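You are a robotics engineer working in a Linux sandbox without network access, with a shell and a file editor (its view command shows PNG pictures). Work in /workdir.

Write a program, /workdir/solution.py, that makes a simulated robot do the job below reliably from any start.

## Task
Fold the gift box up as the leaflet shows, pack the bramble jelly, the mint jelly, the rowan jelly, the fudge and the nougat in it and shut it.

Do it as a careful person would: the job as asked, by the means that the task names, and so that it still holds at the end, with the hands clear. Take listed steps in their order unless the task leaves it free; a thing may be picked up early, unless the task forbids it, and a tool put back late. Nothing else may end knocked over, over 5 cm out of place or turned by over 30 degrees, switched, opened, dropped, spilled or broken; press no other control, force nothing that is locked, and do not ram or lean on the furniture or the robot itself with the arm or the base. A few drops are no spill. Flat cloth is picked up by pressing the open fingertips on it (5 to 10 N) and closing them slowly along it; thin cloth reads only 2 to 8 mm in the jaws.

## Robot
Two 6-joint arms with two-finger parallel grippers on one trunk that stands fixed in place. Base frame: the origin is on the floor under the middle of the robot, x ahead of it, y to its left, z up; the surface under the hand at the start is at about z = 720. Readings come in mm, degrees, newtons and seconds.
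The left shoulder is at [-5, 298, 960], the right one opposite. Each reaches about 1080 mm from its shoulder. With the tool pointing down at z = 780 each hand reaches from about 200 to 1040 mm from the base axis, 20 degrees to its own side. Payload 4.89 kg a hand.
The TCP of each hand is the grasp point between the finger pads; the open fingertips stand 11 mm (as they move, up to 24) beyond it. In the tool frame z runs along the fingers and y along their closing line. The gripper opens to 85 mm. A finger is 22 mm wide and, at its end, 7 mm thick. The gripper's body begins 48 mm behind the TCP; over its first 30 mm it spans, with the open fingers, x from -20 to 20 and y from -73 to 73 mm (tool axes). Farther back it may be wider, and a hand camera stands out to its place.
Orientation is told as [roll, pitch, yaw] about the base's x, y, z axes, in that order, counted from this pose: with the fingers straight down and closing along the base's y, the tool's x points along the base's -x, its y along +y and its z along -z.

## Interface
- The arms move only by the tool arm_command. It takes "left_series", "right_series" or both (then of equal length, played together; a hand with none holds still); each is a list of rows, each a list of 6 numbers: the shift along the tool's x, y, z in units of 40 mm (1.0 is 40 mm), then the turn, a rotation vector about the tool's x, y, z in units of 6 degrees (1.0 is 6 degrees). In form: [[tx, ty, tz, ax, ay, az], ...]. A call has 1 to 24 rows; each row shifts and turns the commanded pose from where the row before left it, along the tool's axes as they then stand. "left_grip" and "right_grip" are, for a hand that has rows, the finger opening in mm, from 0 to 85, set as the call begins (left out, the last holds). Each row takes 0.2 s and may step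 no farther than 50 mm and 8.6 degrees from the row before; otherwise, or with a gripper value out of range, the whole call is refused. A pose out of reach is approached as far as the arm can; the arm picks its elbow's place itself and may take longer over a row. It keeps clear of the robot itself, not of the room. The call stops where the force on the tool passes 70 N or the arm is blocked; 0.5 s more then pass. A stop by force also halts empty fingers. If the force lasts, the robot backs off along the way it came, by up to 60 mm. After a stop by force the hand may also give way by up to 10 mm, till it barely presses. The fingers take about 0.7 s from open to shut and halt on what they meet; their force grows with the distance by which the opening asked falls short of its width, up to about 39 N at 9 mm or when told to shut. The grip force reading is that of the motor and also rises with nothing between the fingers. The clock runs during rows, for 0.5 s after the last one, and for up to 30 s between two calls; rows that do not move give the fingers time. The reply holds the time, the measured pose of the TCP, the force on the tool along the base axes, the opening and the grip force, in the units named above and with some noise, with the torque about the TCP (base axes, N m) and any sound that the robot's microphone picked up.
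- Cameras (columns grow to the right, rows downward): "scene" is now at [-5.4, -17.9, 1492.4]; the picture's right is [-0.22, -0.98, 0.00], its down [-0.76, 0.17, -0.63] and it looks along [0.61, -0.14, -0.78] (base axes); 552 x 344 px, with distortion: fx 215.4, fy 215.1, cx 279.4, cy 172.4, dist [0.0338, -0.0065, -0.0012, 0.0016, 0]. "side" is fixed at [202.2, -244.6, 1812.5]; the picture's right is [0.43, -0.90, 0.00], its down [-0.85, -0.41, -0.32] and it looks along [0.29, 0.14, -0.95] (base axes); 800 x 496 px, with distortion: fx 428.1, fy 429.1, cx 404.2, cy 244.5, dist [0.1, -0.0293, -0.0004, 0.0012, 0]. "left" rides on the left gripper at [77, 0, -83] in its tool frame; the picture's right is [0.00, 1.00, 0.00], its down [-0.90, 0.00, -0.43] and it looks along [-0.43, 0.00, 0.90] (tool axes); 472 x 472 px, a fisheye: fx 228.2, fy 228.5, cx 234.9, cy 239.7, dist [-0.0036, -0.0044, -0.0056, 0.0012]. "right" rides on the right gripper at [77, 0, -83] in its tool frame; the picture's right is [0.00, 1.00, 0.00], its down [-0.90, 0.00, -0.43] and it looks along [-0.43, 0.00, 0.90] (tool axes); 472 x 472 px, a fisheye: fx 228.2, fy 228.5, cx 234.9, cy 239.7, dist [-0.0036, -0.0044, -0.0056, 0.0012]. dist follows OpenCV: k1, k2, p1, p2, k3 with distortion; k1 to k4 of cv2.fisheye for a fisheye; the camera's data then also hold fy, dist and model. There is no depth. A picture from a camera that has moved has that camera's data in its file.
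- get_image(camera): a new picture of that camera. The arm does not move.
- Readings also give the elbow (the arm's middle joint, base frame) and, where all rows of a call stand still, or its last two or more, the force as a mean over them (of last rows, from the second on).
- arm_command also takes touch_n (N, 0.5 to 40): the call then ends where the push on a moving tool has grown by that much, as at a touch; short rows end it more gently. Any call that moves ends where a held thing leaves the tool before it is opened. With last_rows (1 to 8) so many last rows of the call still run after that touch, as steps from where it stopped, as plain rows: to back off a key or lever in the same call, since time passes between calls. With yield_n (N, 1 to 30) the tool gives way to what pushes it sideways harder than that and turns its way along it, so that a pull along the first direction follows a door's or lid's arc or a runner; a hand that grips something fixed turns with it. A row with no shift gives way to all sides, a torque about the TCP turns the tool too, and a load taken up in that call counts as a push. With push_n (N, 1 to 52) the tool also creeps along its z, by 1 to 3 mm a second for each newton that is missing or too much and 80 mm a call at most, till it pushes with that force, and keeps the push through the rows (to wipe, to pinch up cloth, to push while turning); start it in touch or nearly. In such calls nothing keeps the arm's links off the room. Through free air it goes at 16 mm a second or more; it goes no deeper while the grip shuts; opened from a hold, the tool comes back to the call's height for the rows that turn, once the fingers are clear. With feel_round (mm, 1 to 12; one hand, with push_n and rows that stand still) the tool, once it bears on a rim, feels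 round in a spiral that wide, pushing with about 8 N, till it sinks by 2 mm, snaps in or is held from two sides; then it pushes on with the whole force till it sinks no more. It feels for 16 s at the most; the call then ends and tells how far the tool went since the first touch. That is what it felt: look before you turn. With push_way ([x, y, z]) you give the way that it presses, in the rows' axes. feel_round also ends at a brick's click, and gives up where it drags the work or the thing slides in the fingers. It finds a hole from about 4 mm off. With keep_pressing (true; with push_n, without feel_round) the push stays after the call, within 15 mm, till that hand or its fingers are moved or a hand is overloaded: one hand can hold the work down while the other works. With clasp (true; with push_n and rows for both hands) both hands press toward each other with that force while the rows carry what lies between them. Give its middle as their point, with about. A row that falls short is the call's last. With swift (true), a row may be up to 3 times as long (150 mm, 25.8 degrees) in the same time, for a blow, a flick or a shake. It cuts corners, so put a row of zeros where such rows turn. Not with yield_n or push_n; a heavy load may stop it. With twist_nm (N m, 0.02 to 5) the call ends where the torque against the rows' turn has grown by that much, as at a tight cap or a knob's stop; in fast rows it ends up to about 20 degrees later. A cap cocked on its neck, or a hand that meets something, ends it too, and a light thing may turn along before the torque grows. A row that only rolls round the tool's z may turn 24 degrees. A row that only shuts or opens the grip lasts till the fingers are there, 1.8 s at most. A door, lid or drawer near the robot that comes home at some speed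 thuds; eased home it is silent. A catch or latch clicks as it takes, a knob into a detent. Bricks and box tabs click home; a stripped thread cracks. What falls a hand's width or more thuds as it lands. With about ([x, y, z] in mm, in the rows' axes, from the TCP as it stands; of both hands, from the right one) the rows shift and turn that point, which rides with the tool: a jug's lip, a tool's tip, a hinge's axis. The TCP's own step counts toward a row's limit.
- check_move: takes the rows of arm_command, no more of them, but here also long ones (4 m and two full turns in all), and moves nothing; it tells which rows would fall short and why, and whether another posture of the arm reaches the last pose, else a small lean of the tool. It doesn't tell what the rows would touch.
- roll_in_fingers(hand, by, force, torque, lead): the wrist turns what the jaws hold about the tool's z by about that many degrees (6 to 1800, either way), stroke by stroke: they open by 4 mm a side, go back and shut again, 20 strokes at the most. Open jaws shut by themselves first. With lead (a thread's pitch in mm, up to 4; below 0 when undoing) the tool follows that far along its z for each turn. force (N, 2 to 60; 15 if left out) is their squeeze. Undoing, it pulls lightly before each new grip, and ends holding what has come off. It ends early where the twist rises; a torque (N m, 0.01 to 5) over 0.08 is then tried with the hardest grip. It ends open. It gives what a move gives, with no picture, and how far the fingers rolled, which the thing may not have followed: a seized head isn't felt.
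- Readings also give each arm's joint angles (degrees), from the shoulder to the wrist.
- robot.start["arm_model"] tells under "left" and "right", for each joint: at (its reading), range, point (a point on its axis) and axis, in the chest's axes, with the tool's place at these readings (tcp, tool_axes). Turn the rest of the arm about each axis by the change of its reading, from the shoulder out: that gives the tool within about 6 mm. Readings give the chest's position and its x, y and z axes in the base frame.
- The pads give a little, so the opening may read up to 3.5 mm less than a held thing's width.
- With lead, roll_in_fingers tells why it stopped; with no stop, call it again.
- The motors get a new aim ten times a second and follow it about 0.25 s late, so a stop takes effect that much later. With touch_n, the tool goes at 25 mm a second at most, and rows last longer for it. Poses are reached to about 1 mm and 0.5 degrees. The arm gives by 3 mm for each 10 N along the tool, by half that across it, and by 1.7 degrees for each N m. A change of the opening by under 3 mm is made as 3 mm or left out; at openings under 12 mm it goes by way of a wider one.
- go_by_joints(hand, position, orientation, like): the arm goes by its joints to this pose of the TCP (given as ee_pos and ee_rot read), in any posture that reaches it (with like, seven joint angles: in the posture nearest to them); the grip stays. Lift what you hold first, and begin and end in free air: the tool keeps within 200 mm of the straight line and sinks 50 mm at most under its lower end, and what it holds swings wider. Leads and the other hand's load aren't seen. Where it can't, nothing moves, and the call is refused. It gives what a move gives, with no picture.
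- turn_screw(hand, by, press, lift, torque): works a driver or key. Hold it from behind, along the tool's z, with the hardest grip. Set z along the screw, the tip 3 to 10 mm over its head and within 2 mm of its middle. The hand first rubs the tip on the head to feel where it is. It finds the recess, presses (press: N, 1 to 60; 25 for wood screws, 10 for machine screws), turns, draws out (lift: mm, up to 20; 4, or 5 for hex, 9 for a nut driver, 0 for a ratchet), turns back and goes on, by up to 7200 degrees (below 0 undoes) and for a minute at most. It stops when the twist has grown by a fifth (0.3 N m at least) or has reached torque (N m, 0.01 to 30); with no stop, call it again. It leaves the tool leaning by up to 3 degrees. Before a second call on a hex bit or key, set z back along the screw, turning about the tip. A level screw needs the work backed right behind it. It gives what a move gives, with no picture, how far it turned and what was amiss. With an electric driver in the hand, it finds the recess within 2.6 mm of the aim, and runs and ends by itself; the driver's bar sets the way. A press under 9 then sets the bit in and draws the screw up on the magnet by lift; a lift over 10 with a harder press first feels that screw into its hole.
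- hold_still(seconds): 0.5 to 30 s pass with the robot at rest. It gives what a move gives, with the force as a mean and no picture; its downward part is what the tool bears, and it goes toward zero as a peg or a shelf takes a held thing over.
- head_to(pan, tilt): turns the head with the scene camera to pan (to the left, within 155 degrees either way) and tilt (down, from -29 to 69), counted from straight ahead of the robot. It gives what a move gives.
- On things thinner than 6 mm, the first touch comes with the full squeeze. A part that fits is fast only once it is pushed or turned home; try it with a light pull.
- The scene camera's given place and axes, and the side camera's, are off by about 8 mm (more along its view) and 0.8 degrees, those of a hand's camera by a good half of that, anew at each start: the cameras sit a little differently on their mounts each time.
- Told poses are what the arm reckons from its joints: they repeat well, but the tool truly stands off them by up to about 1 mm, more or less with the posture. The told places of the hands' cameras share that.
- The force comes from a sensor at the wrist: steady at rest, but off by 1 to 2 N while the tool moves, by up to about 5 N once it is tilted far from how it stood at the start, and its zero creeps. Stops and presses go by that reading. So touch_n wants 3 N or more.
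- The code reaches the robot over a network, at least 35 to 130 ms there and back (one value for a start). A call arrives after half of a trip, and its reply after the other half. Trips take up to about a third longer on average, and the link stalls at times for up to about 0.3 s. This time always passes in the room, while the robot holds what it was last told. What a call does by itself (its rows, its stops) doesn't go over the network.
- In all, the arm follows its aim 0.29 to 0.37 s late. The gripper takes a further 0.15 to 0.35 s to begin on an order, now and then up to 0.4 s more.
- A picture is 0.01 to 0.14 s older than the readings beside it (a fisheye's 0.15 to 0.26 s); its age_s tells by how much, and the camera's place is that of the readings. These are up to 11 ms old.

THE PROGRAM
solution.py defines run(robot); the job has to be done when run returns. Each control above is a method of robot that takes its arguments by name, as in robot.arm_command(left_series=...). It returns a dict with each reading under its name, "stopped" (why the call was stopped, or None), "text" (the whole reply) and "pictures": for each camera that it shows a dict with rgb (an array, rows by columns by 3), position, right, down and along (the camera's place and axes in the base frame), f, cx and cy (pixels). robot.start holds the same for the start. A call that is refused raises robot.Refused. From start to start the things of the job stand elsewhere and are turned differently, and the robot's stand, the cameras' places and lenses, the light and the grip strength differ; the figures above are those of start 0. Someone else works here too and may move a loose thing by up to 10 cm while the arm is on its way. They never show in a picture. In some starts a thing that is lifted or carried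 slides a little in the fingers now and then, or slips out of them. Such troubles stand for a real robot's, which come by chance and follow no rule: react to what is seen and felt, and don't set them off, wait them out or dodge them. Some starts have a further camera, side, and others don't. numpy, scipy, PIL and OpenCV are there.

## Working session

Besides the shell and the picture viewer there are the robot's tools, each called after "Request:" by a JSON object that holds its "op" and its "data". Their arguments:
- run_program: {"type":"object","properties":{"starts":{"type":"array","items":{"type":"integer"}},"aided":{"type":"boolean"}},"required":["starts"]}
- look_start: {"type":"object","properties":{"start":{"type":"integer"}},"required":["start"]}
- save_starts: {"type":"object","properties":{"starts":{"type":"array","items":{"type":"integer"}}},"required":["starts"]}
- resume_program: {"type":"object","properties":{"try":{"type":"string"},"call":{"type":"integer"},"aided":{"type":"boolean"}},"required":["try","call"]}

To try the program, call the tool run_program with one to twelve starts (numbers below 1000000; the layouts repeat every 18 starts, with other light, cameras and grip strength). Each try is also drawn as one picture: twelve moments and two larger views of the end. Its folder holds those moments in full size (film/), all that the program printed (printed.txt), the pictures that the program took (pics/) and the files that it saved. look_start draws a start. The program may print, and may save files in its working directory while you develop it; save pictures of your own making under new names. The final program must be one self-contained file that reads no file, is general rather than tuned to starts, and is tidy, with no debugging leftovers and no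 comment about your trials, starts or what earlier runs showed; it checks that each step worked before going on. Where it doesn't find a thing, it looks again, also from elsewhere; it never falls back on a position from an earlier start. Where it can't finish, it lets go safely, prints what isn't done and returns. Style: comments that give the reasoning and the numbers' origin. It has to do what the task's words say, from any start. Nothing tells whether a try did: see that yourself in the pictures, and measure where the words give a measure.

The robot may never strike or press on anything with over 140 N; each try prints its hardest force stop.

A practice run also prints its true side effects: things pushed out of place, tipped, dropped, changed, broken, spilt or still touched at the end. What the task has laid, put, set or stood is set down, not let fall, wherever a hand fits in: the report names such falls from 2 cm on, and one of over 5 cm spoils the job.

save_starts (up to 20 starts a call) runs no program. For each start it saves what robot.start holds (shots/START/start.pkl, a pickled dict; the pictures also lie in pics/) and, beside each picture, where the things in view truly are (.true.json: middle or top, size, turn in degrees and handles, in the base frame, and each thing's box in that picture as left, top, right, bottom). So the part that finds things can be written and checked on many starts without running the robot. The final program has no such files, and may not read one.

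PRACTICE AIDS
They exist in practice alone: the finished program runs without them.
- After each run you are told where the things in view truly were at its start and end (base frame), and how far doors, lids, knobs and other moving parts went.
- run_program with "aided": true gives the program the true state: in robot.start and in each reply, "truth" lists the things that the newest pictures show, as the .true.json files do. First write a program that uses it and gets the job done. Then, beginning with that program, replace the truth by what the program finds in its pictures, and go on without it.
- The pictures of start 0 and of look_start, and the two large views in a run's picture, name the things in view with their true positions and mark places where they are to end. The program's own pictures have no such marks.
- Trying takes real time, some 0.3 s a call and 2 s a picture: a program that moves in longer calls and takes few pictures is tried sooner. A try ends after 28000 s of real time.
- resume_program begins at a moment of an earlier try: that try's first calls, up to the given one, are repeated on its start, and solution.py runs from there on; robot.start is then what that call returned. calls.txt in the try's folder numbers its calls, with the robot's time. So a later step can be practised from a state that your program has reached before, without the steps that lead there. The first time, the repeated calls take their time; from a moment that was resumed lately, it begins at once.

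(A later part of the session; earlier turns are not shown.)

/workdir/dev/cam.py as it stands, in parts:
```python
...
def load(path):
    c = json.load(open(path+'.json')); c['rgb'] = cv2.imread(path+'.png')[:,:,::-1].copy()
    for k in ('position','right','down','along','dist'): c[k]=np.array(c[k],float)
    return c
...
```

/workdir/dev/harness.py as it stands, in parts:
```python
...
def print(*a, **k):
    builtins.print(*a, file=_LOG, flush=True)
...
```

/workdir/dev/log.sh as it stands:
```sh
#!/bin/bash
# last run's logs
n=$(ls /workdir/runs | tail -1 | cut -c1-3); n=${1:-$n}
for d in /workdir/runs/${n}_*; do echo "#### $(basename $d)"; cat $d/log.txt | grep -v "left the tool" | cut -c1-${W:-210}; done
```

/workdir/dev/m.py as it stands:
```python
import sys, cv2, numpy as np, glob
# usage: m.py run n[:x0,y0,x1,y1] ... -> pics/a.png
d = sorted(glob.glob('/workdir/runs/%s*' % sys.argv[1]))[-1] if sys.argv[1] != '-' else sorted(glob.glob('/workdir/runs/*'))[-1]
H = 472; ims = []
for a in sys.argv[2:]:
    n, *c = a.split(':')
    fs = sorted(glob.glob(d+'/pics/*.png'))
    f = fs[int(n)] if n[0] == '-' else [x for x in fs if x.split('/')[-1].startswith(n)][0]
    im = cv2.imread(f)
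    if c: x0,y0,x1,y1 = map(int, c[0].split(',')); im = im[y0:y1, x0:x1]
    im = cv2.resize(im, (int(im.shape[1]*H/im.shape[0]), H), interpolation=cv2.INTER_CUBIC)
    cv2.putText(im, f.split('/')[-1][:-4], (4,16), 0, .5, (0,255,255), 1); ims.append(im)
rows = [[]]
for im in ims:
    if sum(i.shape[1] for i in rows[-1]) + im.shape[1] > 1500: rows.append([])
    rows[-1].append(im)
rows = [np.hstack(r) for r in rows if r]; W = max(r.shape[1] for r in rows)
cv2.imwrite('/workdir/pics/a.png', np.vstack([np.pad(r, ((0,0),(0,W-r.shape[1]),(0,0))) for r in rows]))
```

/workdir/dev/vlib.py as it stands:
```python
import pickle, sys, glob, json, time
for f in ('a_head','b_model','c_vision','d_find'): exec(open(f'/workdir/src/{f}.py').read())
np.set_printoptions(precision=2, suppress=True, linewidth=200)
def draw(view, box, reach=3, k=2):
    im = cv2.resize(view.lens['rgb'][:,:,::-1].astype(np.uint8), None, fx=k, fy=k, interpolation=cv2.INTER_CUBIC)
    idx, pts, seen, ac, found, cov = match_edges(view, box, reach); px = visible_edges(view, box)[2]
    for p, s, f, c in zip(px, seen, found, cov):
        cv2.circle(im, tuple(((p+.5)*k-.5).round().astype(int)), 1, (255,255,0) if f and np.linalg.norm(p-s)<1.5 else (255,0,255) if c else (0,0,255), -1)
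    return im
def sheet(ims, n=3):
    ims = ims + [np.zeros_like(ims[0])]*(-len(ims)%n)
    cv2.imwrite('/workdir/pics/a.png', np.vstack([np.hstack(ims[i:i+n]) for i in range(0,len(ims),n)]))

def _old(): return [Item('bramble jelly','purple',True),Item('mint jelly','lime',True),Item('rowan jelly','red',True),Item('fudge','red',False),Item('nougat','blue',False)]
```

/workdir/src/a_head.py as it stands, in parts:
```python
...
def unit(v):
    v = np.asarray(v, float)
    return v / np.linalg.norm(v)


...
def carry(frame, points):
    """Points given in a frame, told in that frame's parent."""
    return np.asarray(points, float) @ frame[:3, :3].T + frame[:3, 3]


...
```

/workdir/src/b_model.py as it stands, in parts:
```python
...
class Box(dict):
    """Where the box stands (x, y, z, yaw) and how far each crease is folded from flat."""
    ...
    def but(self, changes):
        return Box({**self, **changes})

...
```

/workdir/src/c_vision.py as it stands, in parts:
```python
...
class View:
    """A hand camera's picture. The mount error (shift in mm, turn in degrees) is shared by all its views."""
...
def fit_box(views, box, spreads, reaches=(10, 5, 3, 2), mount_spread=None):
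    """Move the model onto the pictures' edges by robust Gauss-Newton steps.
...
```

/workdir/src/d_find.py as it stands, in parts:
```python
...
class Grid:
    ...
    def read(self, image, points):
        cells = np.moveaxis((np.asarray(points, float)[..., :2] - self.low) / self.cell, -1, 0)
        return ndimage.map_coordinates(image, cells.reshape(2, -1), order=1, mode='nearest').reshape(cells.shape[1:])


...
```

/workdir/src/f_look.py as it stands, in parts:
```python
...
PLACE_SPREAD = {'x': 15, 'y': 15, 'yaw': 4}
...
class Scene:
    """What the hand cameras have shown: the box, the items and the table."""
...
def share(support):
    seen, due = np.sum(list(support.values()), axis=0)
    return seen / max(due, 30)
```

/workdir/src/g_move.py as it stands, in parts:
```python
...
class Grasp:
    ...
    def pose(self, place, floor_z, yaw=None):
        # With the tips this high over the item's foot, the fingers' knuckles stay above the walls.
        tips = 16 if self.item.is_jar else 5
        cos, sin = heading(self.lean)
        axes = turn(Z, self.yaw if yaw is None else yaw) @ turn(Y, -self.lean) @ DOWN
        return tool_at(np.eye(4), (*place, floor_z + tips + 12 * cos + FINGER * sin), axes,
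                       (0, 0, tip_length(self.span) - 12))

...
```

Request:
{"op": "run_program", "data": {"starts": [13,0,1,11], "aided": true}}

```text
start 13: the program crashed; ended at 744 s after 363 calls; force stops 0; side effects: none; picture: runs/047_start13/film.png
truly, at the start (base frame, mm): gift box middle [712.0, -84.0, 721.0], turned -2.0 degrees; bramble jelly middle [566.0, -392.0, 741.0], turned 47.0 degrees; gift box inside top [712.0, -83.0, 723.0], turned -2.0 degrees; mint jelly middle [852.0, -454.0, 741.0], turned -39.0 degrees; rowan jelly middle [759.0, -348.0, 741.0], turned 115.0 degrees; fudge middle [606.0, 310.0, 732.0], turned -125.0 degrees; nougat middle [900.0, 342.0, 732.0], turned 74.0 degrees; gift box left lid wing middle [608.0, 142.0, 721.0], turned to 0.0 degrees (shut 90.0, open 0.0); gift box left back ear middle [594.0, 31.0, 721.0], turned to 0.0 degrees (shut 90.0, open 0.0); gift box lid middle [720.0, 135.0, 721.0], turned to 0.0 degrees (shut 90.0, open 0.0); gift box back wall middle [716.0, 28.0, 721.0], turned to -0.0 degrees (shut 90.0, open 0.0); gift box left side middle [590.0, -80.0, 721.0], turned to 0.0 degrees (shut 90.0, open 0.0); gift box left front ear middle [586.0, -193.0, 721.0], turned to -0.0 degrees (shut 90.0, open 0.0); gift box inner wall middle [706.0, -254.0, 721.0], turned to -0.0 degrees (shut 90.0, open 0.0); gift box lid flap middle [723.0, 237.0, 721.0], turned to 0.0 degrees (shut 90.0, open 0.0); gift box wall top middle [707.0, -226.0, 721.0], turned to -0.0 degrees (shut 90.0, open 0.0)
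truly, at the end (base frame, mm): gift box middle [723.0, -71.0, 721.0], turned -1.0 degrees; bramble jelly middle [566.0, -392.0, 741.0], turned 47.0 degrees; gift box inside top [723.0, -69.0, 723.0], turned -1.0 degrees; mint jelly middle [852.0, -454.0, 741.0], turned -39.0 degrees; rowan jelly middle [759.0, -348.0, 741.0], turned 115.0 degrees; fudge middle [606.0, 310.0, 732.0], turned -125.0 degrees; nougat middle [900.0, 342.0, 732.0], turned 74.0 degrees; gift box lid middle [726.0, 148.0, 727.0], turned to -0.7 degrees (shut 90.0, open 0.0); gift box back wall middle [725.0, 42.0, 723.0], turned to 2.6 degrees (shut 90.0, open 0.0); gift box lid flap middle [728.0, 233.0, 750.0], turned to 78.8 degrees (shut 90.0, open 0.0); gift box right back ear middle [792.0, 13.0, 747.0], turned to 86.9 degrees (shut 90.0, open 0.0); gift box right lid wing middle [818.0, 150.0, 746.0], turned to 92.0 degrees (shut 90.0, open 0.0); gift box left back ear middle [656.0, 14.0, 747.0], turned to 90.0 degrees (shut 90.0, open 0.0); gift box left lid wing middle [635.0, 153.0, 746.0], turned to 92.7 degrees (shut 90.0, open 0.0); gift box right side middle [819.0, -72.0, 747.0], turned to 89.7 degrees (shut 90.0, open 0.0); gift box left side middle [626.0, -69.0, 747.0], turned to 89.7 degrees (shut 90.0, open 0.0)
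truly, parts that move: gift box left lid wing turns from 90 (shut) to 0 (open) degrees: 0 at the start, 0 to 156 on the way, 92.7 at the end; gift box left back ear turns from 90 (shut) to 0 (open) degrees: 0 at the start, -4 to 152.5 on the way, 90 at the end; gift box lid turns from 90 (shut) to 0 (open) degrees: 0 at the start, -1.8 to 14.2 on the way, -0.7 at the end; gift box back wall turns from 90 (shut) to 0 (open) degrees: -0 at the start, -0.2 to 2.6 on the way, 2.6 at the end; gift box left side turns from 90 (shut) to 0 (open) degrees: 0 at the start, 0 to 136.5 on the way, 89.7 at the end; gift box left front ear turns from 90 (shut) to 0 (open) degrees: -0 at the start, -4 to 137.8 on the way, 89.6 at the end; gift box inner wall turns from 90 (shut) to 0 (open) degrees: -0 at the start, -0 to 108.6 on the way, 84.8 at the end; gift box lid flap turns from 90 (shut) to 0 (open) degrees: 0 at the start, 0 to 133.6 on the way, 78.8 at the end
Traceback (most recent call last):
  File "solution.py", line 1556, in run
    how(); break
    ~~~^^
  File "solution.py", line 1450, in <lambda>
    yield f'pack the {item.name}', lambda: mover.pack(item)
                                           ~~~~~~~~~~^^^^^^
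  File "solution.py", line 1010, in pack
    hand, grasp = self.pick(item)
                  ~~~~~~~~~^^^^^^
  File "solution.py", line 951, in pick
    self.travel(idle, pose((scene.table.edge + 150, 400 * SIGN[idle], scene.level() + 280), DOWN), grip=85)
    ~~~~~~~~~~~^^^^^^^^^^^^^^^^^^^^^^^^^^^^^^^^^^^^^^^^^^^^^^^^^^^^^^^^^^^^^^^^^^^^^^^^^^^^^^^^^^^^^^^^^^^^
  File "solution.py", line 942, in travel
    return self.arms.go(hand, here, *corners * (abs(goal[1, 3] - here[1, 3]) > 110), goal, **options)
                                     ~~~~~~~~^~~~~~~~~~~~~~~~~~~~~~~~~~~~~~~~~~~~~~
TypeError: can't multiply sequence by non-int of type 'numpy.bool'

start 0: the program crashed; ended at 775 s after 438 calls; force stops 0; side effects: none; picture: runs/047_start0/film.png
truly, at the start (base frame, mm): gift box middle [659.0, -186.0, 721.0], turned -24.0 degrees; bramble jelly middle [562.0, -589.0, 741.0], turned -60.0 degrees; gift box inside top [660.0, -184.0, 723.0], turned -24.0 degrees; mint jelly middle [779.0, -501.0, 741.0], turned -50.0 degrees; rowan jelly middle [479.0, -495.0, 741.0], turned 26.0 degrees; fudge middle [589.0, 305.0, 732.0], turned -144.0 degrees; nougat middle [477.0, 268.0, 732.0], turned 178.0 degrees; gift box left back ear middle [593.0, -34.0, 721.0], turned to 0.0 degrees (shut 90.0, open 0.0); gift box left lid wing middle [647.0, 63.0, 721.0], turned to 0.0 degrees (shut 90.0, open 0.0); gift box left side middle [548.0, -137.0, 721.0], turned to 0.0 degrees (shut 90.0, open 0.0); gift box inner wall middle [591.0, -341.0, 721.0], turned to -0.0 degrees (shut 90.0, open 0.0); gift box back wall middle [705.0, -83.0, 721.0], turned to -0.0 degrees (shut 90.0, open 0.0); gift box wall top middle [602.0, -315.0, 721.0],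 turned to -0.0 degrees (shut 90.0, open 0.0); gift box lid middle [748.0, 15.0, 721.0], turned to 0.0 degrees (shut 90.0, open 0.0); gift box front wall middle [614.0, -289.0, 721.0], turned to -0.0 degrees (shut 90.0, open 0.0); gift box right front ear middle [726.0, -338.0, 721.0], turned to -0.0 degrees (shut 90.0, open 0.0)
truly, at the end (base frame, mm): gift box middle [661.0, -160.0, 721.0], turned -2.0 degrees; bramble jelly middle [562.0, -589.0, 741.0], turned -60.0 degrees; gift box inside top [661.0, -158.0, 723.0], turned -2.0 degrees; mint jelly middle [779.0, -501.0, 741.0], turned -50.0 degrees; rowan jelly middle [479.0, -495.0, 741.0], turned 26.0 degrees; fudge middle [589.0, 305.0, 732.0], turned -144.0 degrees; nougat middle [477.0, 268.0, 732.0], turned 178.0 degrees; gift box wall top middle [658.0, -244.0, 772.0], turned to 93.1 degrees (shut 90.0, open 0.0); gift box front wall middle [657.0, -247.0, 747.0], turned to 89.5 degrees (shut 90.0, open 0.0); gift box inner wall middle [658.0, -240.0, 747.0], turned to 86.0 degrees (shut 90.0, open 0.0); gift box left front ear middle [590.0, -241.0, 747.0], turned to 89.6 degrees (shut 90.0, open 0.0); gift box right front ear middle [725.0, -246.0, 747.0], turned to 89.6 degrees (shut 90.0, open 0.0); gift box left lid wing middle [578.0, 65.0, 745.0], turned to 93.2 degrees (shut 90.0, open 0.0); gift box lid middle [669.0, 59.0, 725.0], turned to -0.7 degrees (shut 90.0, open 0.0); gift box lid flap middle [672.0, 144.0, 748.0], turned to 77.4 degrees (shut 90.0, open 0.0); gift box left side middle [564.0, -156.0, 747.0], turned to 89.6 degrees (shut 90.0, open 0.0)
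truly, parts that move: gift box left back ear turns from 90 (shut) to 0 (open) degrees: 0 at the start, -4 to 150.5 on the way, 89.3 at the end; gift box left lid wing turns from 90 (shut) to 0 (open) degrees: 0 at the start, -0.4 to 156.9 on the way, 93.2 at the end; gift box left side turns from 90 (shut) to 0 (open) degrees: 0 at the start, 0 to 136.5 on the way, 89.6 at the end; gift box inner wall turns from 90 (shut) to 0 (open) degrees: -0 at the start, -0 to 108.8 on the way, 86 at the end; gift box back wall turns from 90 (shut) to 0 (open) degrees: -0 at the start, -0.1 to 2 on the way, 2 at the end; gift box wall top turns from 90 (shut) to 0 (open) degrees: -0 at the start, -0 to 97.1 on the way, 93.1 at the end; gift box lid turns from 90 (shut) to 0 (open) degrees: 0 at the start, -1.3 to 14.1 on the way, -0.7 at the end; gift box front wall turns from 90 (shut) to 0 (open) degrees: -0 at the start, -0 to 96 on the way, 89.5 at the end
Traceback (most recent call last):
  File "solution.py", line 1556, in run
    how(); break
    ~~~^^
  File "solution.py", line 1450, in <lambda>
    yield f'pack the {item.name}', lambda: mover.pack(item)
                                           ~~~~~~~~~~^^^^^^
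  File "solution.py", line 1010, in pack
    hand, grasp = self.pick(item)
                  ~~~~~~~~~^^^^^^
  File "solution.py", line 951, in pick
    self.travel(idle, pose((scene.table.edge + 150, 400 * SIGN[idle], scene.level() + 280), DOWN), grip=85)
    ~~~~~~~~~~~^^^^^^^^^^^^^^^^^^^^^^^^^^^^^^^^^^^^^^^^^^^^^^^^^^^^^^^^^^^^^^^^^^^^^^^^^^^^^^^^^^^^^^^^^^^^
  File "solution.py", line 942, in travel
    return self.arms.go(hand, here, *corners * (abs(goal[1, 3] - here[1, 3]) > 110), goal, **options)
                                     ~~~~~~~~^~~~~~~~~~~~~~~~~~~~~~~~~~~~~~~~~~~~~~
TypeError: can't multiply sequence by non-int of type 'numpy.bool'

start 1: the program crashed; ended at 42 s after 30 calls; force stops 0; side effects: none; picture: runs/047_start1/film.png
truly, at the start (base frame, mm): gift box middle [795.0, -130.0, 721.0], turned -174.0 degrees; bramble jelly middle [562.0, -370.0, 741.0], turned 142.0 degrees; gift box inside top [796.0, -131.0, 723.0], turned -174.0 degrees; mint jelly middle [577.0, -502.0, 741.0], turned -63.0 degrees; rowan jelly middle [699.0, -539.0, 741.0], turned 79.0 degrees; fudge middle [791.0, 158.0, 732.0], turned 4.0 degrees; nougat middle [629.0, 179.0, 732.0], turned 96.0 degrees; gift box right lid wing middle [709.0, -364.0, 721.0], turned to 0.0 degrees (shut 90.0, open 0.0); gift box right back ear middle [687.0, -255.0, 721.0], turned to 0.0 degrees (shut 90.0, open 0.0); gift box right front ear middle [661.0, -32.0, 721.0], turned to -0.0 degrees (shut 90.0, open 0.0); gift box lid middle [820.0, -348.0, 721.0], turned to 0.0 degrees (shut 90.0, open 0.0); gift box lid flap middle [832.0, -449.0, 721.0], turned to 0.0 degrees (shut 90.0, open 0.0); gift box inner wall middle [776.0, 39.0, 721.0], turned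 to -0.0 degrees (shut 90.0, open 0.0); gift box back wall middle [808.0, -241.0, 721.0], turned to -0.0 degrees (shut 90.0, open 0.0); gift box wall top middle [779.0, 10.0, 721.0], turned to -0.0 degrees (shut 90.0, open 0.0); gift box right side middle [674.0, -144.0, 721.0], turned to 0.0 degrees (shut 90.0, open 0.0)
truly, at the end (base frame, mm): gift box middle [795.0, -130.0, 721.0], turned -174.0 degrees; bramble jelly middle [562.0, -370.0, 741.0], turned 142.0 degrees; gift box inside top [796.0, -131.0, 723.0], turned -174.0 degrees; mint jelly middle [577.0, -502.0, 741.0], turned -63.0 degrees; rowan jelly middle [699.0, -539.0, 741.0], turned 79.0 degrees; fudge middle [791.0, 158.0, 732.0], turned 4.0 degrees; nougat middle [629.0, 179.0, 732.0], turned 96.0 degrees; gift box right back ear middle [687.0, -255.0, 721.0], turned to 0.0 degrees (shut 90.0, open 0.0); gift box right side middle [674.0, -144.0, 721.0], turned to 0.0 degrees (shut 90.0, open 0.0); gift box inner wall middle [776.0, 39.0, 721.0], turned to -0.0 degrees (shut 90.0, open 0.0); gift box back wall middle [808.0, -241.0, 721.0], turned to -0.0 degrees (shut 90.0, open 0.0); gift box wall top middle [779.0, 10.0, 721.0], turned to -0.0 degrees (shut 90.0, open 0.0); gift box right lid wing middle [709.0, -364.0, 721.0], turned to 0.0 degrees (shut 90.0, open 0.0); gift box right front ear middle [661.0, -32.0, 721.0], turned to -0.0 degrees (shut 90.0, open 0.0); gift box front wall middle [783.0, -18.0, 721.0], turned to -0.0 degrees (shut 90.0, open 0.0); gift box lid middle [820.0, -348.0, 721.0], turned to 0.0 degrees (shut 90.0, open 0.0)
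truly, parts that move: gift box right lid wing turns from 90 (shut) to 0 (open) degrees: 0 at the start, 0 to 0 on the way, 0 at the end; gift box right back ear turns from 90 (shut) to 0 (open) degrees: 0 at the start, 0 to 0 on the way, 0 at the end; gift box right front ear turns from 90 (shut) to 0 (open) degrees: -0 at the start, -0 to -0 on the way, -0 at the end; gift box lid turns from 90 (shut) to 0 (open) degrees: 0 at the start, 0 to 0 on the way, 0 at the end; gift box lid flap turns from 90 (shut) to 0 (open) degrees: 0 at the start, 0 to 0 on the way, 0 at the end; gift box inner wall turns from 90 (shut) to 0 (open) degrees: -0 at the start, -0 to -0 on the way, -0 at the end; gift box back wall turns from 90 (shut) to 0 (open) degrees: -0 at the start, -0 to -0 on the way, -0 at the end; gift box wall top turns from 90 (shut) to 0 (open) degrees: -0 at the start, -0 to -0 on the way, -0 at the end
Traceback (most recent call last):
  File "solution.py", line 1556, in run
    how(); break
    ~~~^^
  File "solution.py", line 871, in make_room
    self.park(*self.pick(item), site)
               ~~~~~~~~~^^^^^^
  File "solution.py", line 951, in pick
    self.travel(idle, pose((scene.table.edge + 150, 400 * SIGN[idle], scene.level() + 280), DOWN), grip=85)
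    ~~~~~~~~~~~^^^^^^^^^^^^^^^^^^^^^^^^^^^^^^^^^^^^^^^^^^^^^^^^^^^^^^^^^^^^^^^^^^^^^^^^^^^^^^^^^^^^^^^^^^^^
  File "solution.py", line 942, in travel
    return self.arms.go(hand, here, *corners * (abs(goal[1, 3] - here[1, 3]) > 110), goal, **options)
                                     ~~~~~~~~^~~~~~~~~~~~~~~~~~~~~~~~~~~~~~~~~~~~~~
TypeError: can't multiply sequence by non-int of type 'numpy.bool'

start 11: the program crashed; ended at 704 s after 373 calls; force stops 0; side effects: none; picture: runs/047_start11/film.png
truly, at the start (base frame, mm): gift box middle [630.0, -29.0, 721.0], turned 32.0 degrees; bramble jelly middle [634.0, -435.0, 741.0], turned 129.0 degrees; gift box inside top [629.0, -27.0, 723.0], turned 32.0 degrees; mint jelly middle [882.0, -152.0, 741.0], turned -57.0 degrees; rowan jelly middle [786.0, -329.0, 741.0], turned -51.0 degrees; fudge middle [788.0, 468.0, 732.0], turned -179.0 degrees; nougat middle [582.0, 486.0, 732.0], turned 58.0 degrees; gift box left front ear middle [586.0, -189.0, 721.0], turned to -0.0 degrees (shut 90.0, open 0.0); gift box right lid wing middle [607.0, 219.0, 721.0], turned to 0.0 degrees (shut 90.0, open 0.0); gift box inner wall middle [720.0, -173.0, 721.0], turned to -0.0 degrees (shut 90.0, open 0.0); leaflet middle [928.0, 161.0, 853.0], turned -82.0 degrees; gift box wall top middle [705.0, -148.0, 721.0], turned to -0.0 degrees (shut 90.0, open 0.0); gift box right back ear middle [674.0, 131.0, 721.0], turned to 0.0 degrees (shut 90.0, open 0.0); gift box front wall middle [690.0, -124.0, 721.0], turned to -0.0 degrees (shut 90.0, open 0.0); gift box left side middle [526.0, -94.0, 721.0], turned to 0.0 degrees (shut 90.0, open 0.0); gift box lid middle [514.0, 157.0, 721.0], turned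 to -0.0 degrees (shut 90.0, open 0.0)
truly, at the end (base frame, mm): gift box middle [610.0, -30.0, 721.0], turned 0.0 degrees; bramble jelly middle [634.0, -435.0, 741.0], turned 129.0 degrees; gift box inside top [610.0, -28.0, 723.0], turned 0.0 degrees; mint jelly middle [882.0, -152.0, 741.0], turned -57.0 degrees; rowan jelly middle [786.0, -329.0, 741.0], turned -51.0 degrees; fudge middle [788.0, 468.0, 732.0], turned -179.0 degrees; nougat middle [582.0, 486.0, 732.0], turned 58.0 degrees; gift box lid middle [609.0, 189.0, 724.0], turned to -0.8 degrees (shut 90.0, open 0.0); gift box back wall middle [610.0, 82.0, 722.0], turned to 1.7 degrees (shut 90.0, open 0.0); gift box lid flap middle [608.0, 274.0, 746.0], turned to 78.8 degrees (shut 90.0, open 0.0); gift box right back ear middle [678.0, 55.0, 747.0], turned to 87.0 degrees (shut 90.0, open 0.0); gift box left back ear middle [542.0, 54.0, 747.0], turned to 87.5 degrees (shut 90.0, open 0.0); gift box right lid wing middle [700.0, 193.0, 744.0], turned to 91.5 degrees (shut 90.0, open 0.0); gift box left lid wing middle [518.0, 192.0, 744.0], turned to 93.2 degrees (shut 90.0, open 0.0); gift box right side middle [707.0, -29.0, 747.0], turned to 89.7 degrees (shut 90.0, open 0.0); gift box left side middle [514.0, -31.0, 747.0], turned to 89.7 degrees (shut 90.0, open 0.0)
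truly, parts that move: gift box left front ear turns from 90 (shut) to 0 (open) degrees: -0 at the start, -1.6 to 139 on the way, 89.6 at the end; gift box right lid wing turns from 90 (shut) to 0 (open) degrees: 0 at the start, 0 to 154 on the way, 91.5 at the end; gift box inner wall turns from 90 (shut) to 0 (open) degrees: -0 at the start, -0 to 108.7 on the way, 84.8 at the end; gift box wall top turns from 90 (shut) to 0 (open) degrees: -0 at the start, -0 to 97.4 on the way, 94.3 at the end; gift box right back ear turns from 90 (shut) to 0 (open) degrees: 0 at the start, -1.2 to 147.1 on the way, 87 at the end; gift box front wall turns from 90 (shut) to 0 (open) degrees: -0 at the start, -0 to 95.9 on the way, 89.5 at the end; gift box left side turns from 90 (shut) to 0 (open) degrees: 0 at the start, 0 to 135.1 on the way, 89.7 at the end; gift box lid turns from 90 (shut) to 0 (open) degrees: -0 at the start, -0.8 to 14.4 on the way, -0.8 at the end
Traceback (most recent call last):
  File "solution.py", line 1556, in run
    how(); break
    ~~~^^
  File "solution.py", line 1450, in <lambda>
    yield f'pack the {item.name}', lambda: mover.pack(item)
                                           ~~~~~~~~~~^^^^^^
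  File "solution.py", line 1010, in pack
    hand, grasp = self.pick(item)
                  ~~~~~~~~~^^^^^^
  File "solution.py", line 951, in pick
    self.travel(idle, pose((scene.table.edge + 150, 400 * SIGN[idle], scene.level() + 280), DOWN), grip=85)
    ~~~~~~~~~~~^^^^^^^^^^^^^^^^^^^^^^^^^^^^^^^^^^^^^^^^^^^^^^^^^^^^^^^^^^^^^^^^^^^^^^^^^^^^^^^^^^^^^^^^^^^^
  File "solution.py", line 942, in travel
    return self.arms.go(hand, here, *corners * (abs(goal[1, 3] - here[1, 3]) > 110), goal, **options)
                                     ~~~~~~~~^~~~~~~~~~~~~~~~~~~~~~~~~~~~~~~~~~~~~~
TypeError: can't multiply sequence by non-int of type 'numpy.bool'
```

```bash
cd /workdir; ls runs | tail -4; W=170 dev/log.sh | grep -v "^\[" | head -150
```

```text
047_start0
047_start1
047_start11
047_start13
#### 047_start0
   spot[9] row at [ 488. -496.] err [ 9. -1.] z741.0
mounts [ 0.7 -4.2 -3.1 -0.1 -0.2  0.2] [ 3.9 -6.3 -8.5 -0.3 -0.3  0.2] edge 428.0 [('bra', array([-2.,  3.])), ('min', array([-4.,  2.])), ('row', array([-1.,  3.])), ('f
== 1 lay the blank within reach: call 29 t=34
TROUBLE lay the blank within reach : the blank does not slide ['make_room:874', 'slide_blank:910']
   TT[99]   lF[2.1 4.4 8.4] rF[-4.2 -2.4 10.4]
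site 660.0 -150 mounts [ 0.7 -4.2 -3.1 -0.1 -0.2  0.2] [ 3.8 -6.2 -8.5 -0.3 -0.3  0.2]
== 2 fold up the sides: call 134 t=134
== 3 fold in the front ears: call 179 t=230
== 4 fold in the back ears: call 207 t=296
== 5 roll over the front wall: call 237 t=365
   [292] front_wall:1318>seat_front_wall:1303>grip:653 heard: click, click
== 6 fold up the back wall: call 296 t=480
TROUBLE fold up the back wall : the box does not look as it should ['back_wall:1347', 'follow_lid:801', '_follow:1479', 'follow:792']
   TT[323]  LS=89.6 RS=89.6 LFE=89.6 RFE=89.6 LBE=89.4 FW=89.5 WT=93.2 IW=85.9 lF[-0.3  0.   0.8] rF[-1.2 -3.5 23.9]
   [332] back_wall:1340>hold:1112>press:674>lower:668 stopped in row 7 (right hand): the force on the tool changed by as much as was asked; the commanded pose now lies on
TROUBLE fold up the back wall : a hand met something on its way down ['back_wall:1340', 'hold:1112', 'press:674', 'lower:669']
   TT[334]  LS=89.6 RS=89.6 LFE=89.6 RFE=89.6 LBE=89.4 RBE=86.7 FW=89.5 WT=93.2 IW=86.0 lF[0.3 0.6 0.5] rF[1.  1.5 1.9]
== 7 fold up the lid's wings and flap: call 367 t=620
TROUBLE fold up the lid's wings and flap : the flap does not stay up ['wings_and_flap:1376', 'fold_panel:1176']
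   TT[430]  LS=89.6 RS=89.6 LBE=89.3 RBE=86.6 LW=93.3 RW=92.5 FL=77.4 lF[-0.1  0.1 -0.2] rF[-6.4 -3.9 29.3]
== 8 pack the bramble jelly: call 437 t=771
#### 047_start1
   spot[9] fud at [794. 148.] err [  3. -10.] -4 z732.0 nou at [631. 170.] err [ 2. -9.] 0 z732.0
mounts [ 4.  -5.6  0.6 -0.2  0.5  0.2] [ 1.1 -2.  -5.7 -0.3  0.3  0.3] edge 524.0 [('bra', array([0., 1.])), ('min', array([0., 2.])), ('row', array([-2.,  2.])), ('fud',
== 1 lay the blank within reach: call 29 t=34
#### 047_start11
mounts [ 1.7  1.1 -3.  -0.5 -0.1  0.1] [ 3.6 -2.7  9.2  0.2 -0.   0.5] edge 424.0 [('bra', array([0., 2.])), ('min', array([-3.,  2.])), ('row', array([-2.,  1.])), ('fud
== 1 lay the blank within reach: call 29 t=34
site 614.0 -30 mounts [ 1.7  0.5 -1.9 -0.5 -0.1  0.1] [ 3.6 -3.1 10.2  0.2 -0.   0.4]
== 2 fold up the sides: call 77 t=83
== 3 fold in the front ears: call 123 t=179
== 4 fold in the back ears: call 151 t=245
== 5 roll over the front wall: call 181 t=313
   [249] front_wall:1318>seat_front_wall:1302>press:682 heard: click, click
== 6 fold up the back wall: call 254 t=457
TROUBLE fold up the back wall : the back wall did not come up ['back_wall:1349']
   TT[281]  LS=89.7 RS=89.7 LFE=89.6 RFE=89.6 RBE=87.1 FW=89.5 WT=94.4 IW=84.8 lF[-0.8 -2.3 -0.5] rF[-1.7 -5.  25.2]
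   [290] back_wall:1340>hold:1112>press:674>lower:668 stopped in row 7 (right hand): the force on the tool changed by as much as was asked; the commanded pose now lies on
TROUBLE fold up the back wall : a hand met something on its way down ['back_wall:1340', 'hold:1112', 'press:674', 'lower:669']
   TT[292]  LS=89.7 RS=89.7 LFE=89.6 RFE=89.6 LBE=87.6 RBE=87.1 FW=89.5 WT=94.4 IW=84.8 lF[ 0.3 -0.6 -1.1] rF[-0.8  1.3  1.6]
== 7 fold up the lid's wings and flap: call 310 t=562
== 8 pack the bramble jelly: call 372 t=702
#### 047_start13
   spot[9] min at [ 843. -456.] err [-9. -2.] z741.0
mounts [ 3.6 -2.5  0.4 -0.3 -0.3  0. ] [ 5.1  1.8  0.5 -0.5 -0.3  0.3] edge 528.0 [('bra', array([1., 1.])), ('min', array([-1.,  0.])), ('row', array([1., 0.])), ('fud',
== 1 lay the blank within reach: call 29 t=36
site 724.0 -70 mounts [ 3.5 -2.6  0.5 -0.3 -0.3  0. ] [ 5.2  1.7  0.5 -0.5 -0.3  0.3]
== 2 fold up the sides: call 54 t=71
== 3 fold in the front ears: call 98 t=169
TROUBLE fold in the front ears : the right front ear does not stay in ['<lambda>:1444', 'ears:1223', 'fold_ear:1213']
   TT[128]  LS=79.3 RS=78.1 RFE=80.1 lF[-1.   2.2 17.3] rF[-0.6 -0.1  0. ]
== 4 fold in the back ears: call 135 t=248
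== 5 roll over the front wall: call 165 t=321
   [226] front_wall:1318>seat_front_wall:1303>grip:653 heard: click, click
== 6 fold up the back wall: call 230 t=453
TROUBLE fold up the back wall : the back wall did not come up ['back_wall:1349']
   TT[258]  LS=89.7 RS=89.7 LFE=89.6 RFE=89.6 RBE=86.9 FW=89.5 WT=94.5 IW=84.7 lF[-0.6  1.6  1. ] rF[-1.  -5.9 26.5]
   [267] back_wall:1340>hold:1112>press:674>lower:668 stopped in row 7 (right hand): the force on the tool changed by as much as was asked; the commanded pose now lies on
TROUBLE fold up the back wall : a hand met something on its way down ['back_wall:1340', 'hold:1112', 'press:674', 'lower:669']
   TT[269]  LS=89.7 RS=89.7 LFE=89.6 RFE=89.6 LBE=90.1 RBE=86.9 FW=89.5 WT=94.5 IW=84.7 lF[-0.1  0.1  0. ] rF[ 0.1 -0.2  1.1]
== 7 fold up the lid's wings and flap: call 301 t=598
== 8 pack the bramble jelly: call 362 t=742
```

```bash
cd /workdir && for s in 13 11 0; do echo "## $s"; sed -n '/== 6/,/== 7/p' runs/047_start$s/log.txt | grep "^\[" | cut -c1-230; done; grep -A3 "== 3" runs/047_start13/log.txt | cut -c1-200;  grep -B2 "does not stay" runs/047_start13/log.txt runs/047_start0/log.txt -h| cut -c1-220; sed -n '/== 1/,/== 2/p' runs/047_start0/log.txt | grep "^\[" | cut -c1-120; ls runs/047_start13/pics | grep png | tr '\n' ' ' | cut -c500-
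```

```text
## 13
[235] t=458 back_wall:1339>prepare:1104 0.76 box 726.8 -64.9 719.6 -0.3 (err 1.8 0.1 0.7) LS=90 RS=90 LFE=90/90 RFE=90/90 LBE=79/90 RBE=86 FW=90/90 WT=92/94 IW=87/85
[243] t=472 back_wall:1340>hold:1113 0.67 box 726.1 -64.9 719.6 -0.5 (err 1.1 0.1 0.5) LS=88/90 RS=89/90 LFE=90/90 RFE=90/90 LBE=80/90 RBE=86/87 FW=90/90 WT=92/94 IW=87/85
[256] t=504 back_wall:1347>follow_lid:801 0.45 box 725.2 -66.5 719.6 -0.6 (err 1.2 1.5 0.4) LS=89/90 RS=88/90 LFE=90/90 RFE=90/90 LBE=80 RBE=86/87 FW=88/90 WT=92/94 IW=87/85 BW=10 LID=27
[265] t=517 back_wall:1337>follow_lid:801 0.57 box 724.4 -65.1 719.6 -0.7 (err 1.4 2.9 0.3) LS=89 RS=90 LFE=90/90 RFE=90/90 LBE=80 RBE=88 FW=87/90 WT=92/94 IW=87/85 BW=15 LID=19/-1
[276] t=535 back_wall:1337>follow_lid:801 0.65 box 725.6 -66.4 719.6 -0.5 (err 1.6 1.6 0.5) LS=90 RS=90 LFE=90/90 RFE=90/90 LBE=80 RBE=89 FW=85/90 WT=92/94 IW=87/85 BW=19 LID=13/-1
[283] t=546 back_wall:1340>hold:1113 0.57 box 724.9 -65.8 719.6 -0.7 (err 0.9 2.2 0.3) LS=89/90 RS=89/90 LFE=90/90 RFE=90/90 LBE=80/90 RBE=89/87 FW=86/90 WT=92/94 IW=87/85 BW=21 LID=12
[298] t=581 back_wall:1347>follow_lid:801 0.54 box 724.7 -65.9 719.6 -0.7 (err 0.7 2.1 0.3) LS=89/90 RS=89/90 LFE=90/90 RFE=90/90 LBE=80 RBE=88/87 FW=87/90 WT=92/94 IW=87/85 BW=32 LID=4
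## 11
[259] t=462 back_wall:1339>prepare:1104 0.71 box 613.6 -23.0 719.4 1.3 (err 1.6 1.0 0.3) LS=92 RS=90 LFE=90/90 RFE=90/90 LBE=87/87 RBE=87 FW=90/90 WT=92/94 IW=87/85
[266] t=474 back_wall:1340>hold:1113 0.65 box 613.2 -23.0 719.4 1.2 (err 1.2 1.0 0.2) LS=89/90 RS=90/90 LFE=90/90 RFE=90/90 LBE=87/87 RBE=86/87 FW=90/90 WT=92/94 IW=87/85
[279] t=504 back_wall:1347>follow_lid:801 0.45 box 613.7 -24.8 719.4 1.2 (err 0.7 2.2 0.2) LS=89/90 RS=92/90 LFE=90/90 RFE=90/90 LBE=87 RBE=87/87 FW=90/90 WT=92/94 IW=87/85 BW=9 LID=27
[288] t=516 back_wall:1337>follow_lid:801 0.67 box 612.0 -25.4 719.4 1.2 (err 1.0 1.6 0.2) LS=90 RS=90 LFE=90/90 RFE=90/90 LBE=87 RBE=87 FW=89/90 WT=92/94 IW=87/85 BW=28
[299] t=532 back_wall:1337>follow_lid:801 0.71 box 613.7 -25.4 719.4 1.4 (err 0.7 1.6 0.4) LS=90 RS=90 LFE=90/90 RFE=90/90 LBE=88 RBE=88 FW=88/90 WT=92/94 IW=87/85 BW=29
[307] t=544 back_wall:1340>hold:1113 0.66 box 613.5 -25.3 719.4 1.3 (err 0.5 1.7 0.3) LS=89/90 RS=89/90 LFE=90/90 RFE=90/90 LBE=87/88 RBE=87/87 FW=88/90 WT=92/94 IW=87/85 BW=29
## 0
[301] t=485 back_wall:1339>prepare:1104 0.68 box 660.0 -146.9 719.4 -2.4 (err -1.0 0.1 -0.4) LS=92 RS=89 LFE=90/90 RFE=90/90 LBE=89/89 RBE=85 FW=90/90 WT=92/93 IW=87/86
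[308] t=498 back_wall:1340>hold:1113 0.64 box 658.7 -147.0 719.4 -2.8 (err -2.3 0.0 -0.8) LS=90/90 RS=88/90 LFE=90/90 RFE=90/90 LBE=89/89 RBE=85/87 FW=89/90 WT=92/93 IW=87/86
[321] t=529 back_wall:1347>follow_lid:801 FAILED box 658.7 -147.0 719.4 -2.8 (err -2.3 4.0 -0.8) LS=90/90 RS=88/90 LFE=90/90 RFE=90/90 LBE=89/89 RBE=85 FW=89/90 WT=92/93 IW=87/86 BW=7 LID=29
[330] t=542 back_wall:1337>follow_lid:801 0.55 box 659.8 -147.3 719.4 -2.4 (err -0.2 2.7 -0.4) LS=90 RS=90 LFE=90/90 RFE=90/90 LBE=91 RBE=87 FW=87/90 WT=92/93 IW=87/86 BW=14 LID=20/-0
[341] t=559 back_wall:1337>follow_lid:801 0.62 box 660.7 -148.0 719.4 -2.4 (err -0.3 2.0 -0.4) LS=90 RS=91 LFE=90/90 RFE=90/90 LBE=91 RBE=88 FW=86/90 WT=92/93 IW=87/86 BW=17 LID=16/-0
[349] t=570 back_wall:1340>hold:1113 0.51 box 659.9 -147.9 719.4 -2.5 (err -1.1 2.1 -0.5) LS=89/90 RS=90/90 LFE=90/90 RFE=90/90 LBE=91/89 RBE=88/87 FW=85/90 WT=92/93 IW=87/86 BW=19 LID=15
[364] t=604 back_wall:1347>follow_lid:801 0.48 box 659.0 -147.9 719.4 -2.7 (err -2.0 3.1 -0.7) LS=90/90 RS=90/90 LFE=90/90 RFE=90/90 LBE=90/89 RBE=87 FW=85/90 WT=92/93 IW=87/86 BW=32 LID=6
== 3 fold in the front ears: call 98 t=169
[103] t=175 ears:1218>prepare:1104 0.80 box 723.5 -70.8 719.6 0.3 (err 1.5 -0.8 0.3) LS=81 RS=78
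[110] t=187 ears:1221>pin:1120>hold:1113 0.73 box 723.8 -71.2 719.6 0.3 (err 0.8 -1.2 0.3) LS=81/80 RS=78/79
[118] t=212 ears:1223>fold_ear:1211 0.64 box 722.9 -72.1 719.6 0.2 (err -0.1 -2.1 0.2) LS=81/79 RS=76/79 LFE=85/82
[118] t=212 ears:1223>fold_ear:1211 0.64 box 722.9 -72.1 719.6 0.2 (err -0.1 -2.1 0.2) LS=81/79 RS=76/79 LFE=85/82
[126] t=238 ears:1223>fold_ear:1211 0.74 box 724.0 -70.8 719.6 0.2 (err 1.0 -0.8 0.2) LS=79/79 RS=77/78 LFE=84 RFE=38/80
TROUBLE fold in the front ears : the right front ear does not stay in ['<lambda>:1444', 'ears:1223', 'fold_ear:1213']
--
   [422] wings_and_flap:1376>fold_panel:1172 stopped in row 7 (left hand): the held thing left the tool
[428] t=759 wings_and_flap:1376>fold_panel:1174 0.55 box 659.1 -148.9 719.4 -2.4 (err -1.9 3.1 -0.4) LS=89/90 RS=89/90 LFE=90 RFE=90 LBE=92/89 RBE=86/87 FW=85 WT=92 IW=87 LW=93/93 RW=92/92 FL=66/77
TROUBLE fold up the lid's wings and flap : the flap does not stay up ['wings_and_flap:1376', 'fold_panel:1176']
[34] t=44 make_room:874>slide_blank:887 0.77 box 657.8 -185.0 719.3 -24.1 (err -1.2 1.0 -0.1)
[39] t=47 make_room:874>slide_blank:887 0.78 box 657.8 -185.2 719.3 -24.1 (err -1.2 0.8 -0.1)
[49] t=62 make_room:874>slide_blank:891 0.67 box 657.7 -185.4 719.3 -24.1 (err -1.3 0.6 -0.1)
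[53] t=66 make_room:874>slide_blank:909 0.74 box 659.3 -172.9 719.4 -18.3 (err -1.7 0.1 -0.3)
[57] t=70 make_room:874>slide_blank:909 0.73 box 660.7 -162.3 719.4 -12.2 (err -1.3 0.7 -0.2)
[61] t=73 make_room:874>slide_blank:909 0.62 box 661.8 -154.5 719.4 -7.1 (err -1.2 0.5 -0.1)
[65] t=76 make_room:874>slide_blank:909 0.63 box 661.8 -152.8 719.4 -4.8 (err -1.2 0.2 0.2)
[69] t=79 make_room:874>slide_blank:909 0.53 box 661.6 -153.0 719.4 -4.0 (err -1.4 -0.0 0.0)
[73] t=81 make_room:874>slide_blank:909 0.62 box 661.3 -151.9 719.4 -4.2 (err -1.7 0.1 -0.2)
[77] t=84 make_room:874>slide_blank:909 0.69 box 661.6 -153.1 719.4 -4.2 (err -1.4 -0.1 -0.2)
[81] t=86 make_room:874>slide_blank:909 0.71 box 661.8 -151.9 719.4 -4.3 (err -1.2 0.1 -0.3)
[85] t=89 make_room:874>slide_blank:909 0.71 box 661.4 -153.2 719.4 -4.3 (err -1.6 -0.2 -0.3)
[89] t=92 make_room:874>slide_blank:909 0.75 box 662.0 -152.4 719.4 -4.3 (err -1.0 -0.4 -0.3)
[93] t=94 make_room:874>slide_blank:909 0.74 box 660.9 -152.9 719.4 -4.3 (err -1.1 0.1 -0.3)
[97] t=97 make_room:874>slide_blank:909 0.67 box 661.8 -153.0 719.4 -4.3 (err -1.2 -0.0 -0.3)
[106] t=106 make_room:874>slide_blank:887 0.76 box 662.0 -152.4 719.4 -4.3 (err -1.0 0.6 -0.3)
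[111] t=109 make_room:874>slide_blank:887 0.81 box 662.0 -152.1 719.4 -4.3 (err -1.0 0.9 -0.3)
[122] t=126 make_room:874>slide_blank:891 0.81 box 662.1 -151.8 719.4 -4.3 (err -0.9 0.2 -0.3)
[126] t=129 make_room:874>slide_blank:909 0.82 box 661.7 -152.3 719.4 -3.4 (err -1.3 0.7 -0.4)
[130] t=132 make_room:874>slide_blank:909 0.79 box 662.8 -151.2 719.4 -2.0 (err -1.2 -0.2 -0.0)
[134] t=134 make_room:874>slide_blank:909 0.68 box 661.3 -150.7 719.4 -1.4 (err -1.7 0.3 -0.4)
134_right.png 143_left.png 144_right.png 153_left.png 154_right.png 155_left.png 156_right.png 163_left.png 164_right.png 168_left.png 169_right.png 176_left.png 177_right.png 186_left.png 187_right.png 197_left.png 198_right.png 202_left.png 203_right.png 211_left.png 212_right.png 224_left.png 225_right.png 273_left.png 274_right.png 282_left.png 283_right.png 296_left.png 297_right.png 298_left.png 299_right.png 305_left.png 306_right.png 310_left.png 311_right.png 317_left.png 318_right.png 324_left.png 325_right.png 341_left.png 342_right.png 349_left.png 350_right.png 357_left.png 358_right.png 375_left.png 376_right.png 392_left.png 393_right.png 409_left.png 410_right.png 
```

```bash
cd /workdir && grep -h "hold:1112>press" runs/047_start13/log.txt | cut -c1-330; ls -d runs/047_start13 >/dev/null; sed -i 's#glob.glob(./workdir/runs/%s\*. % sys.argv\[1\])#glob.glob("/workdir/runs/%s" % (sys.argv[1] + "*" * ("_" not in sys.argv[1])))#' dev/m.py; python3 dev/m.py 047_start13 296 297 305 306 310 311
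```

```text
   [267] back_wall:1340>hold:1112>press:674>lower:668 stopped in row 7 (right hand): the force on the tool changed by as much as was asked; the commanded pose now lies on the row's line, as far along as the tool got
```

View /workdir/pics/a.png

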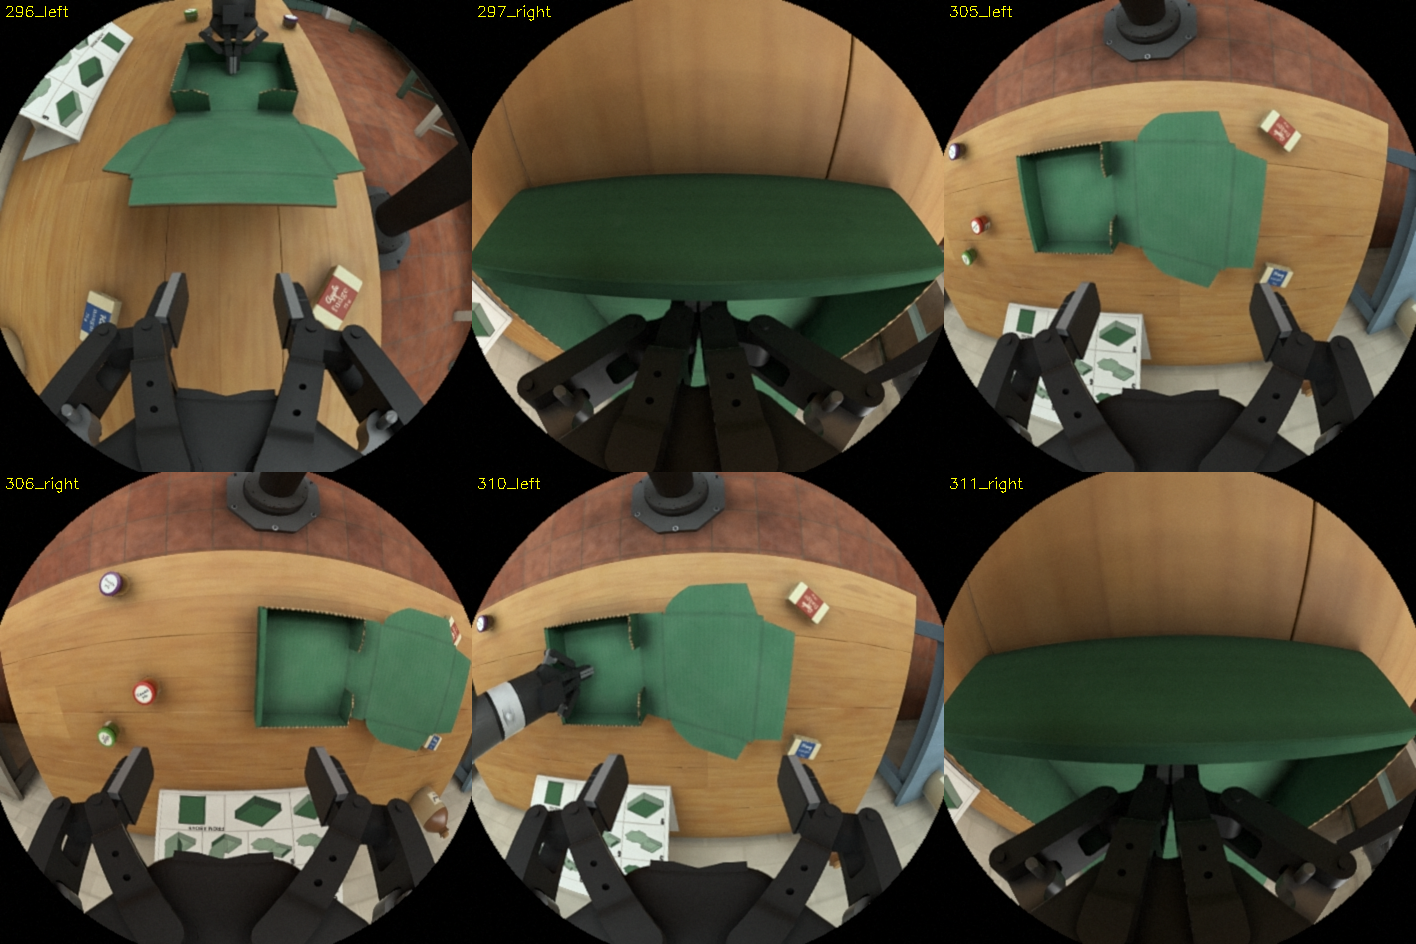

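```bash
cd /workdir && cat > dev/v10.py <<'E'
import sys,glob,pickle,time; sys.path.insert(0,'/workdir/dev'); import cam
exec(''.join(open(f).read() for f in sorted(glob.glob('/workdir/src/*.py'))))
exec(open('/workdir/dev/vlib.py').read().split('\n',2)[2])
def V(run, st, *ns):
    fs=[glob.glob(f'/workdir/runs/{run}/pics/{n:03d}_*.png')[0][:-4] for n in ns]
    return [View(f.split('_')[-1], cam.load(f), st['mounts']) for f in fs]
def ST(run, k): return pickle.load(open(f'/workdir/runs/{run}/state_{k}.pkl','rb'))
def SC(st):
    sc=Scene(None); sc.box=Box(st['box']); sc.mounts=st['mounts']; return sc
def show(b): return ' '.join(f'{k[:1]+k.split()[-1][:3] if " " in k else k}={v:.1f}' for k,v in b.items() if abs(v)>.5)
def tool(v):
    c=unit([-0.43,0,0.9]); R=np.column_stack([[0,1,0],np.cross(c,[0,1,0]),c]); return v.told@np.linalg.inv(pose((77,0,-83),R))
E
cat > dev/t.py <<'E'
exec(open('/workdir/dev/v10.py').read())
r='047_start13'; st=ST(r,7)
for v in V(r,st,283,297,311,325): print(carry(tool(v),(0,0,24.3)))
sc=SC(st); ims=[]
for ns in ((296,297),(305,306)):
    vs=V(r,st,*ns)
    for bw,lid in ((30,0),(34,0),(38,0),(10,27)):
        b,sup=fit_box(vs, sc.box.but({'back wall':bw,'lid':lid}), {**PLACE_SPREAD,'back wall':6,'lid':3},(10,5,3,2)); print(bw,lid,'->',show(b),share(sup))
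        if bw==34: ims+=[draw(v,b) for v in vs[:1]]
st=ST(r,4); sc=SC(st); vs=V(r,st,153,154); print(show(sc.box))
print(sorted(glob.glob(f'/workdir/runs/{r}/pics/1[2-5]*.png')))
sheet(ims,2)
E
python3 dev/t.py | sed 's#/workdir/runs/047_start13/pics/##g'; sed -n 262,270p runs/047_start13/calls.txt
```

```text
[727.76 -89.35 726.03]
[727.36 -92.2  725.93]
[722.86 -87.35 726.79]
[726.77 -91.05 726.15]
30 0 -> fwal=87.1 wtop=91.9 iwal=87.0 bwal=30.3 lsid=88.7 lear=90.0 lear=79.8 rsid=88.7 rear=89.9 rear=87.9 x=725.5 y=-66.5 z=719.6 yaw=-0.7 0.5982142857142857
34 0 -> fwal=87.1 wtop=91.9 iwal=87.0 bwal=30.4 lsid=88.7 lear=90.0 lear=79.8 rsid=88.7 rear=89.9 rear=87.9 x=725.5 y=-66.4 z=719.6 yaw=-0.7 0.6005830903790087
38 0 -> fwal=87.1 wtop=91.9 iwal=87.0 bwal=36.9 lsid=88.7 lear=90.0 lear=79.8 rsid=88.7 rear=89.9 rear=87.9 x=725.5 y=-66.4 z=719.6 yaw=-0.6 0.5040322580645161
10 27 -> fwal=87.1 wtop=91.9 iwal=87.0 bwal=9.4 lid=25.6 lsid=88.7 lear=90.0 lear=79.8 rsid=88.7 rear=89.9 rear=87.9 x=725.3 y=-66.3 z=719.6 0.4888888888888889
30 0 -> fwal=87.1 wtop=91.9 iwal=87.0 bwal=30.0 lsid=88.7 lear=90.0 lear=79.8 rsid=88.7 rear=89.9 rear=87.9 x=723.5 y=-67.7 z=719.6 yaw=-0.9 0.6914893617021277
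34 0 -> fwal=87.1 wtop=91.9 iwal=87.0 bwal=30.3 lid=-0.8 lsid=88.7 lear=90.0 lear=79.8 rsid=88.7 rear=89.9 rear=87.9 x=723.5 y=-67.7 z=719.6 yaw=-0.9 0.6914893617021277
38 0 -> fwal=87.1 wtop=91.9 iwal=87.0 bwal=30.4 lid=-1.0 lsid=88.7 lear=90.0 lear=79.8 rsid=88.7 rear=89.9 rear=87.9 x=723.5 y=-67.7 z=719.6 yaw=-0.9 0.6856540084388185
10 27 -> fwal=87.1 wtop=91.9 iwal=87.0 bwal=11.8 lid=23.5 lsid=88.7 lear=90.0 lear=79.8 rsid=88.7 rear=89.9 rear=87.9 x=723.5 y=-64.9 z=719.6 yaw=-0.8 0.49156118143459915
lsid=79.4 lear=84.2 rsid=77.4 rear=77.0 x=723.8 y=-65.4 z=719.6
['120_left.png', '121_right.png', '125_left.png', '126_right.png', '133_left.png', '134_right.png', '143_left.png', '144_right.png', '153_left.png', '154_right.png', '155_left.png', '156_right.png']
262 516.0 s arm_command
263 517.0 s hold_still
264 517.2 s get_image
265 517.3 s get_image
266 520.8 s arm_command
267 524.3 s arm_command
268 524.4 s get_image
269 524.6 s get_image
270 527.2 s arm_command
```

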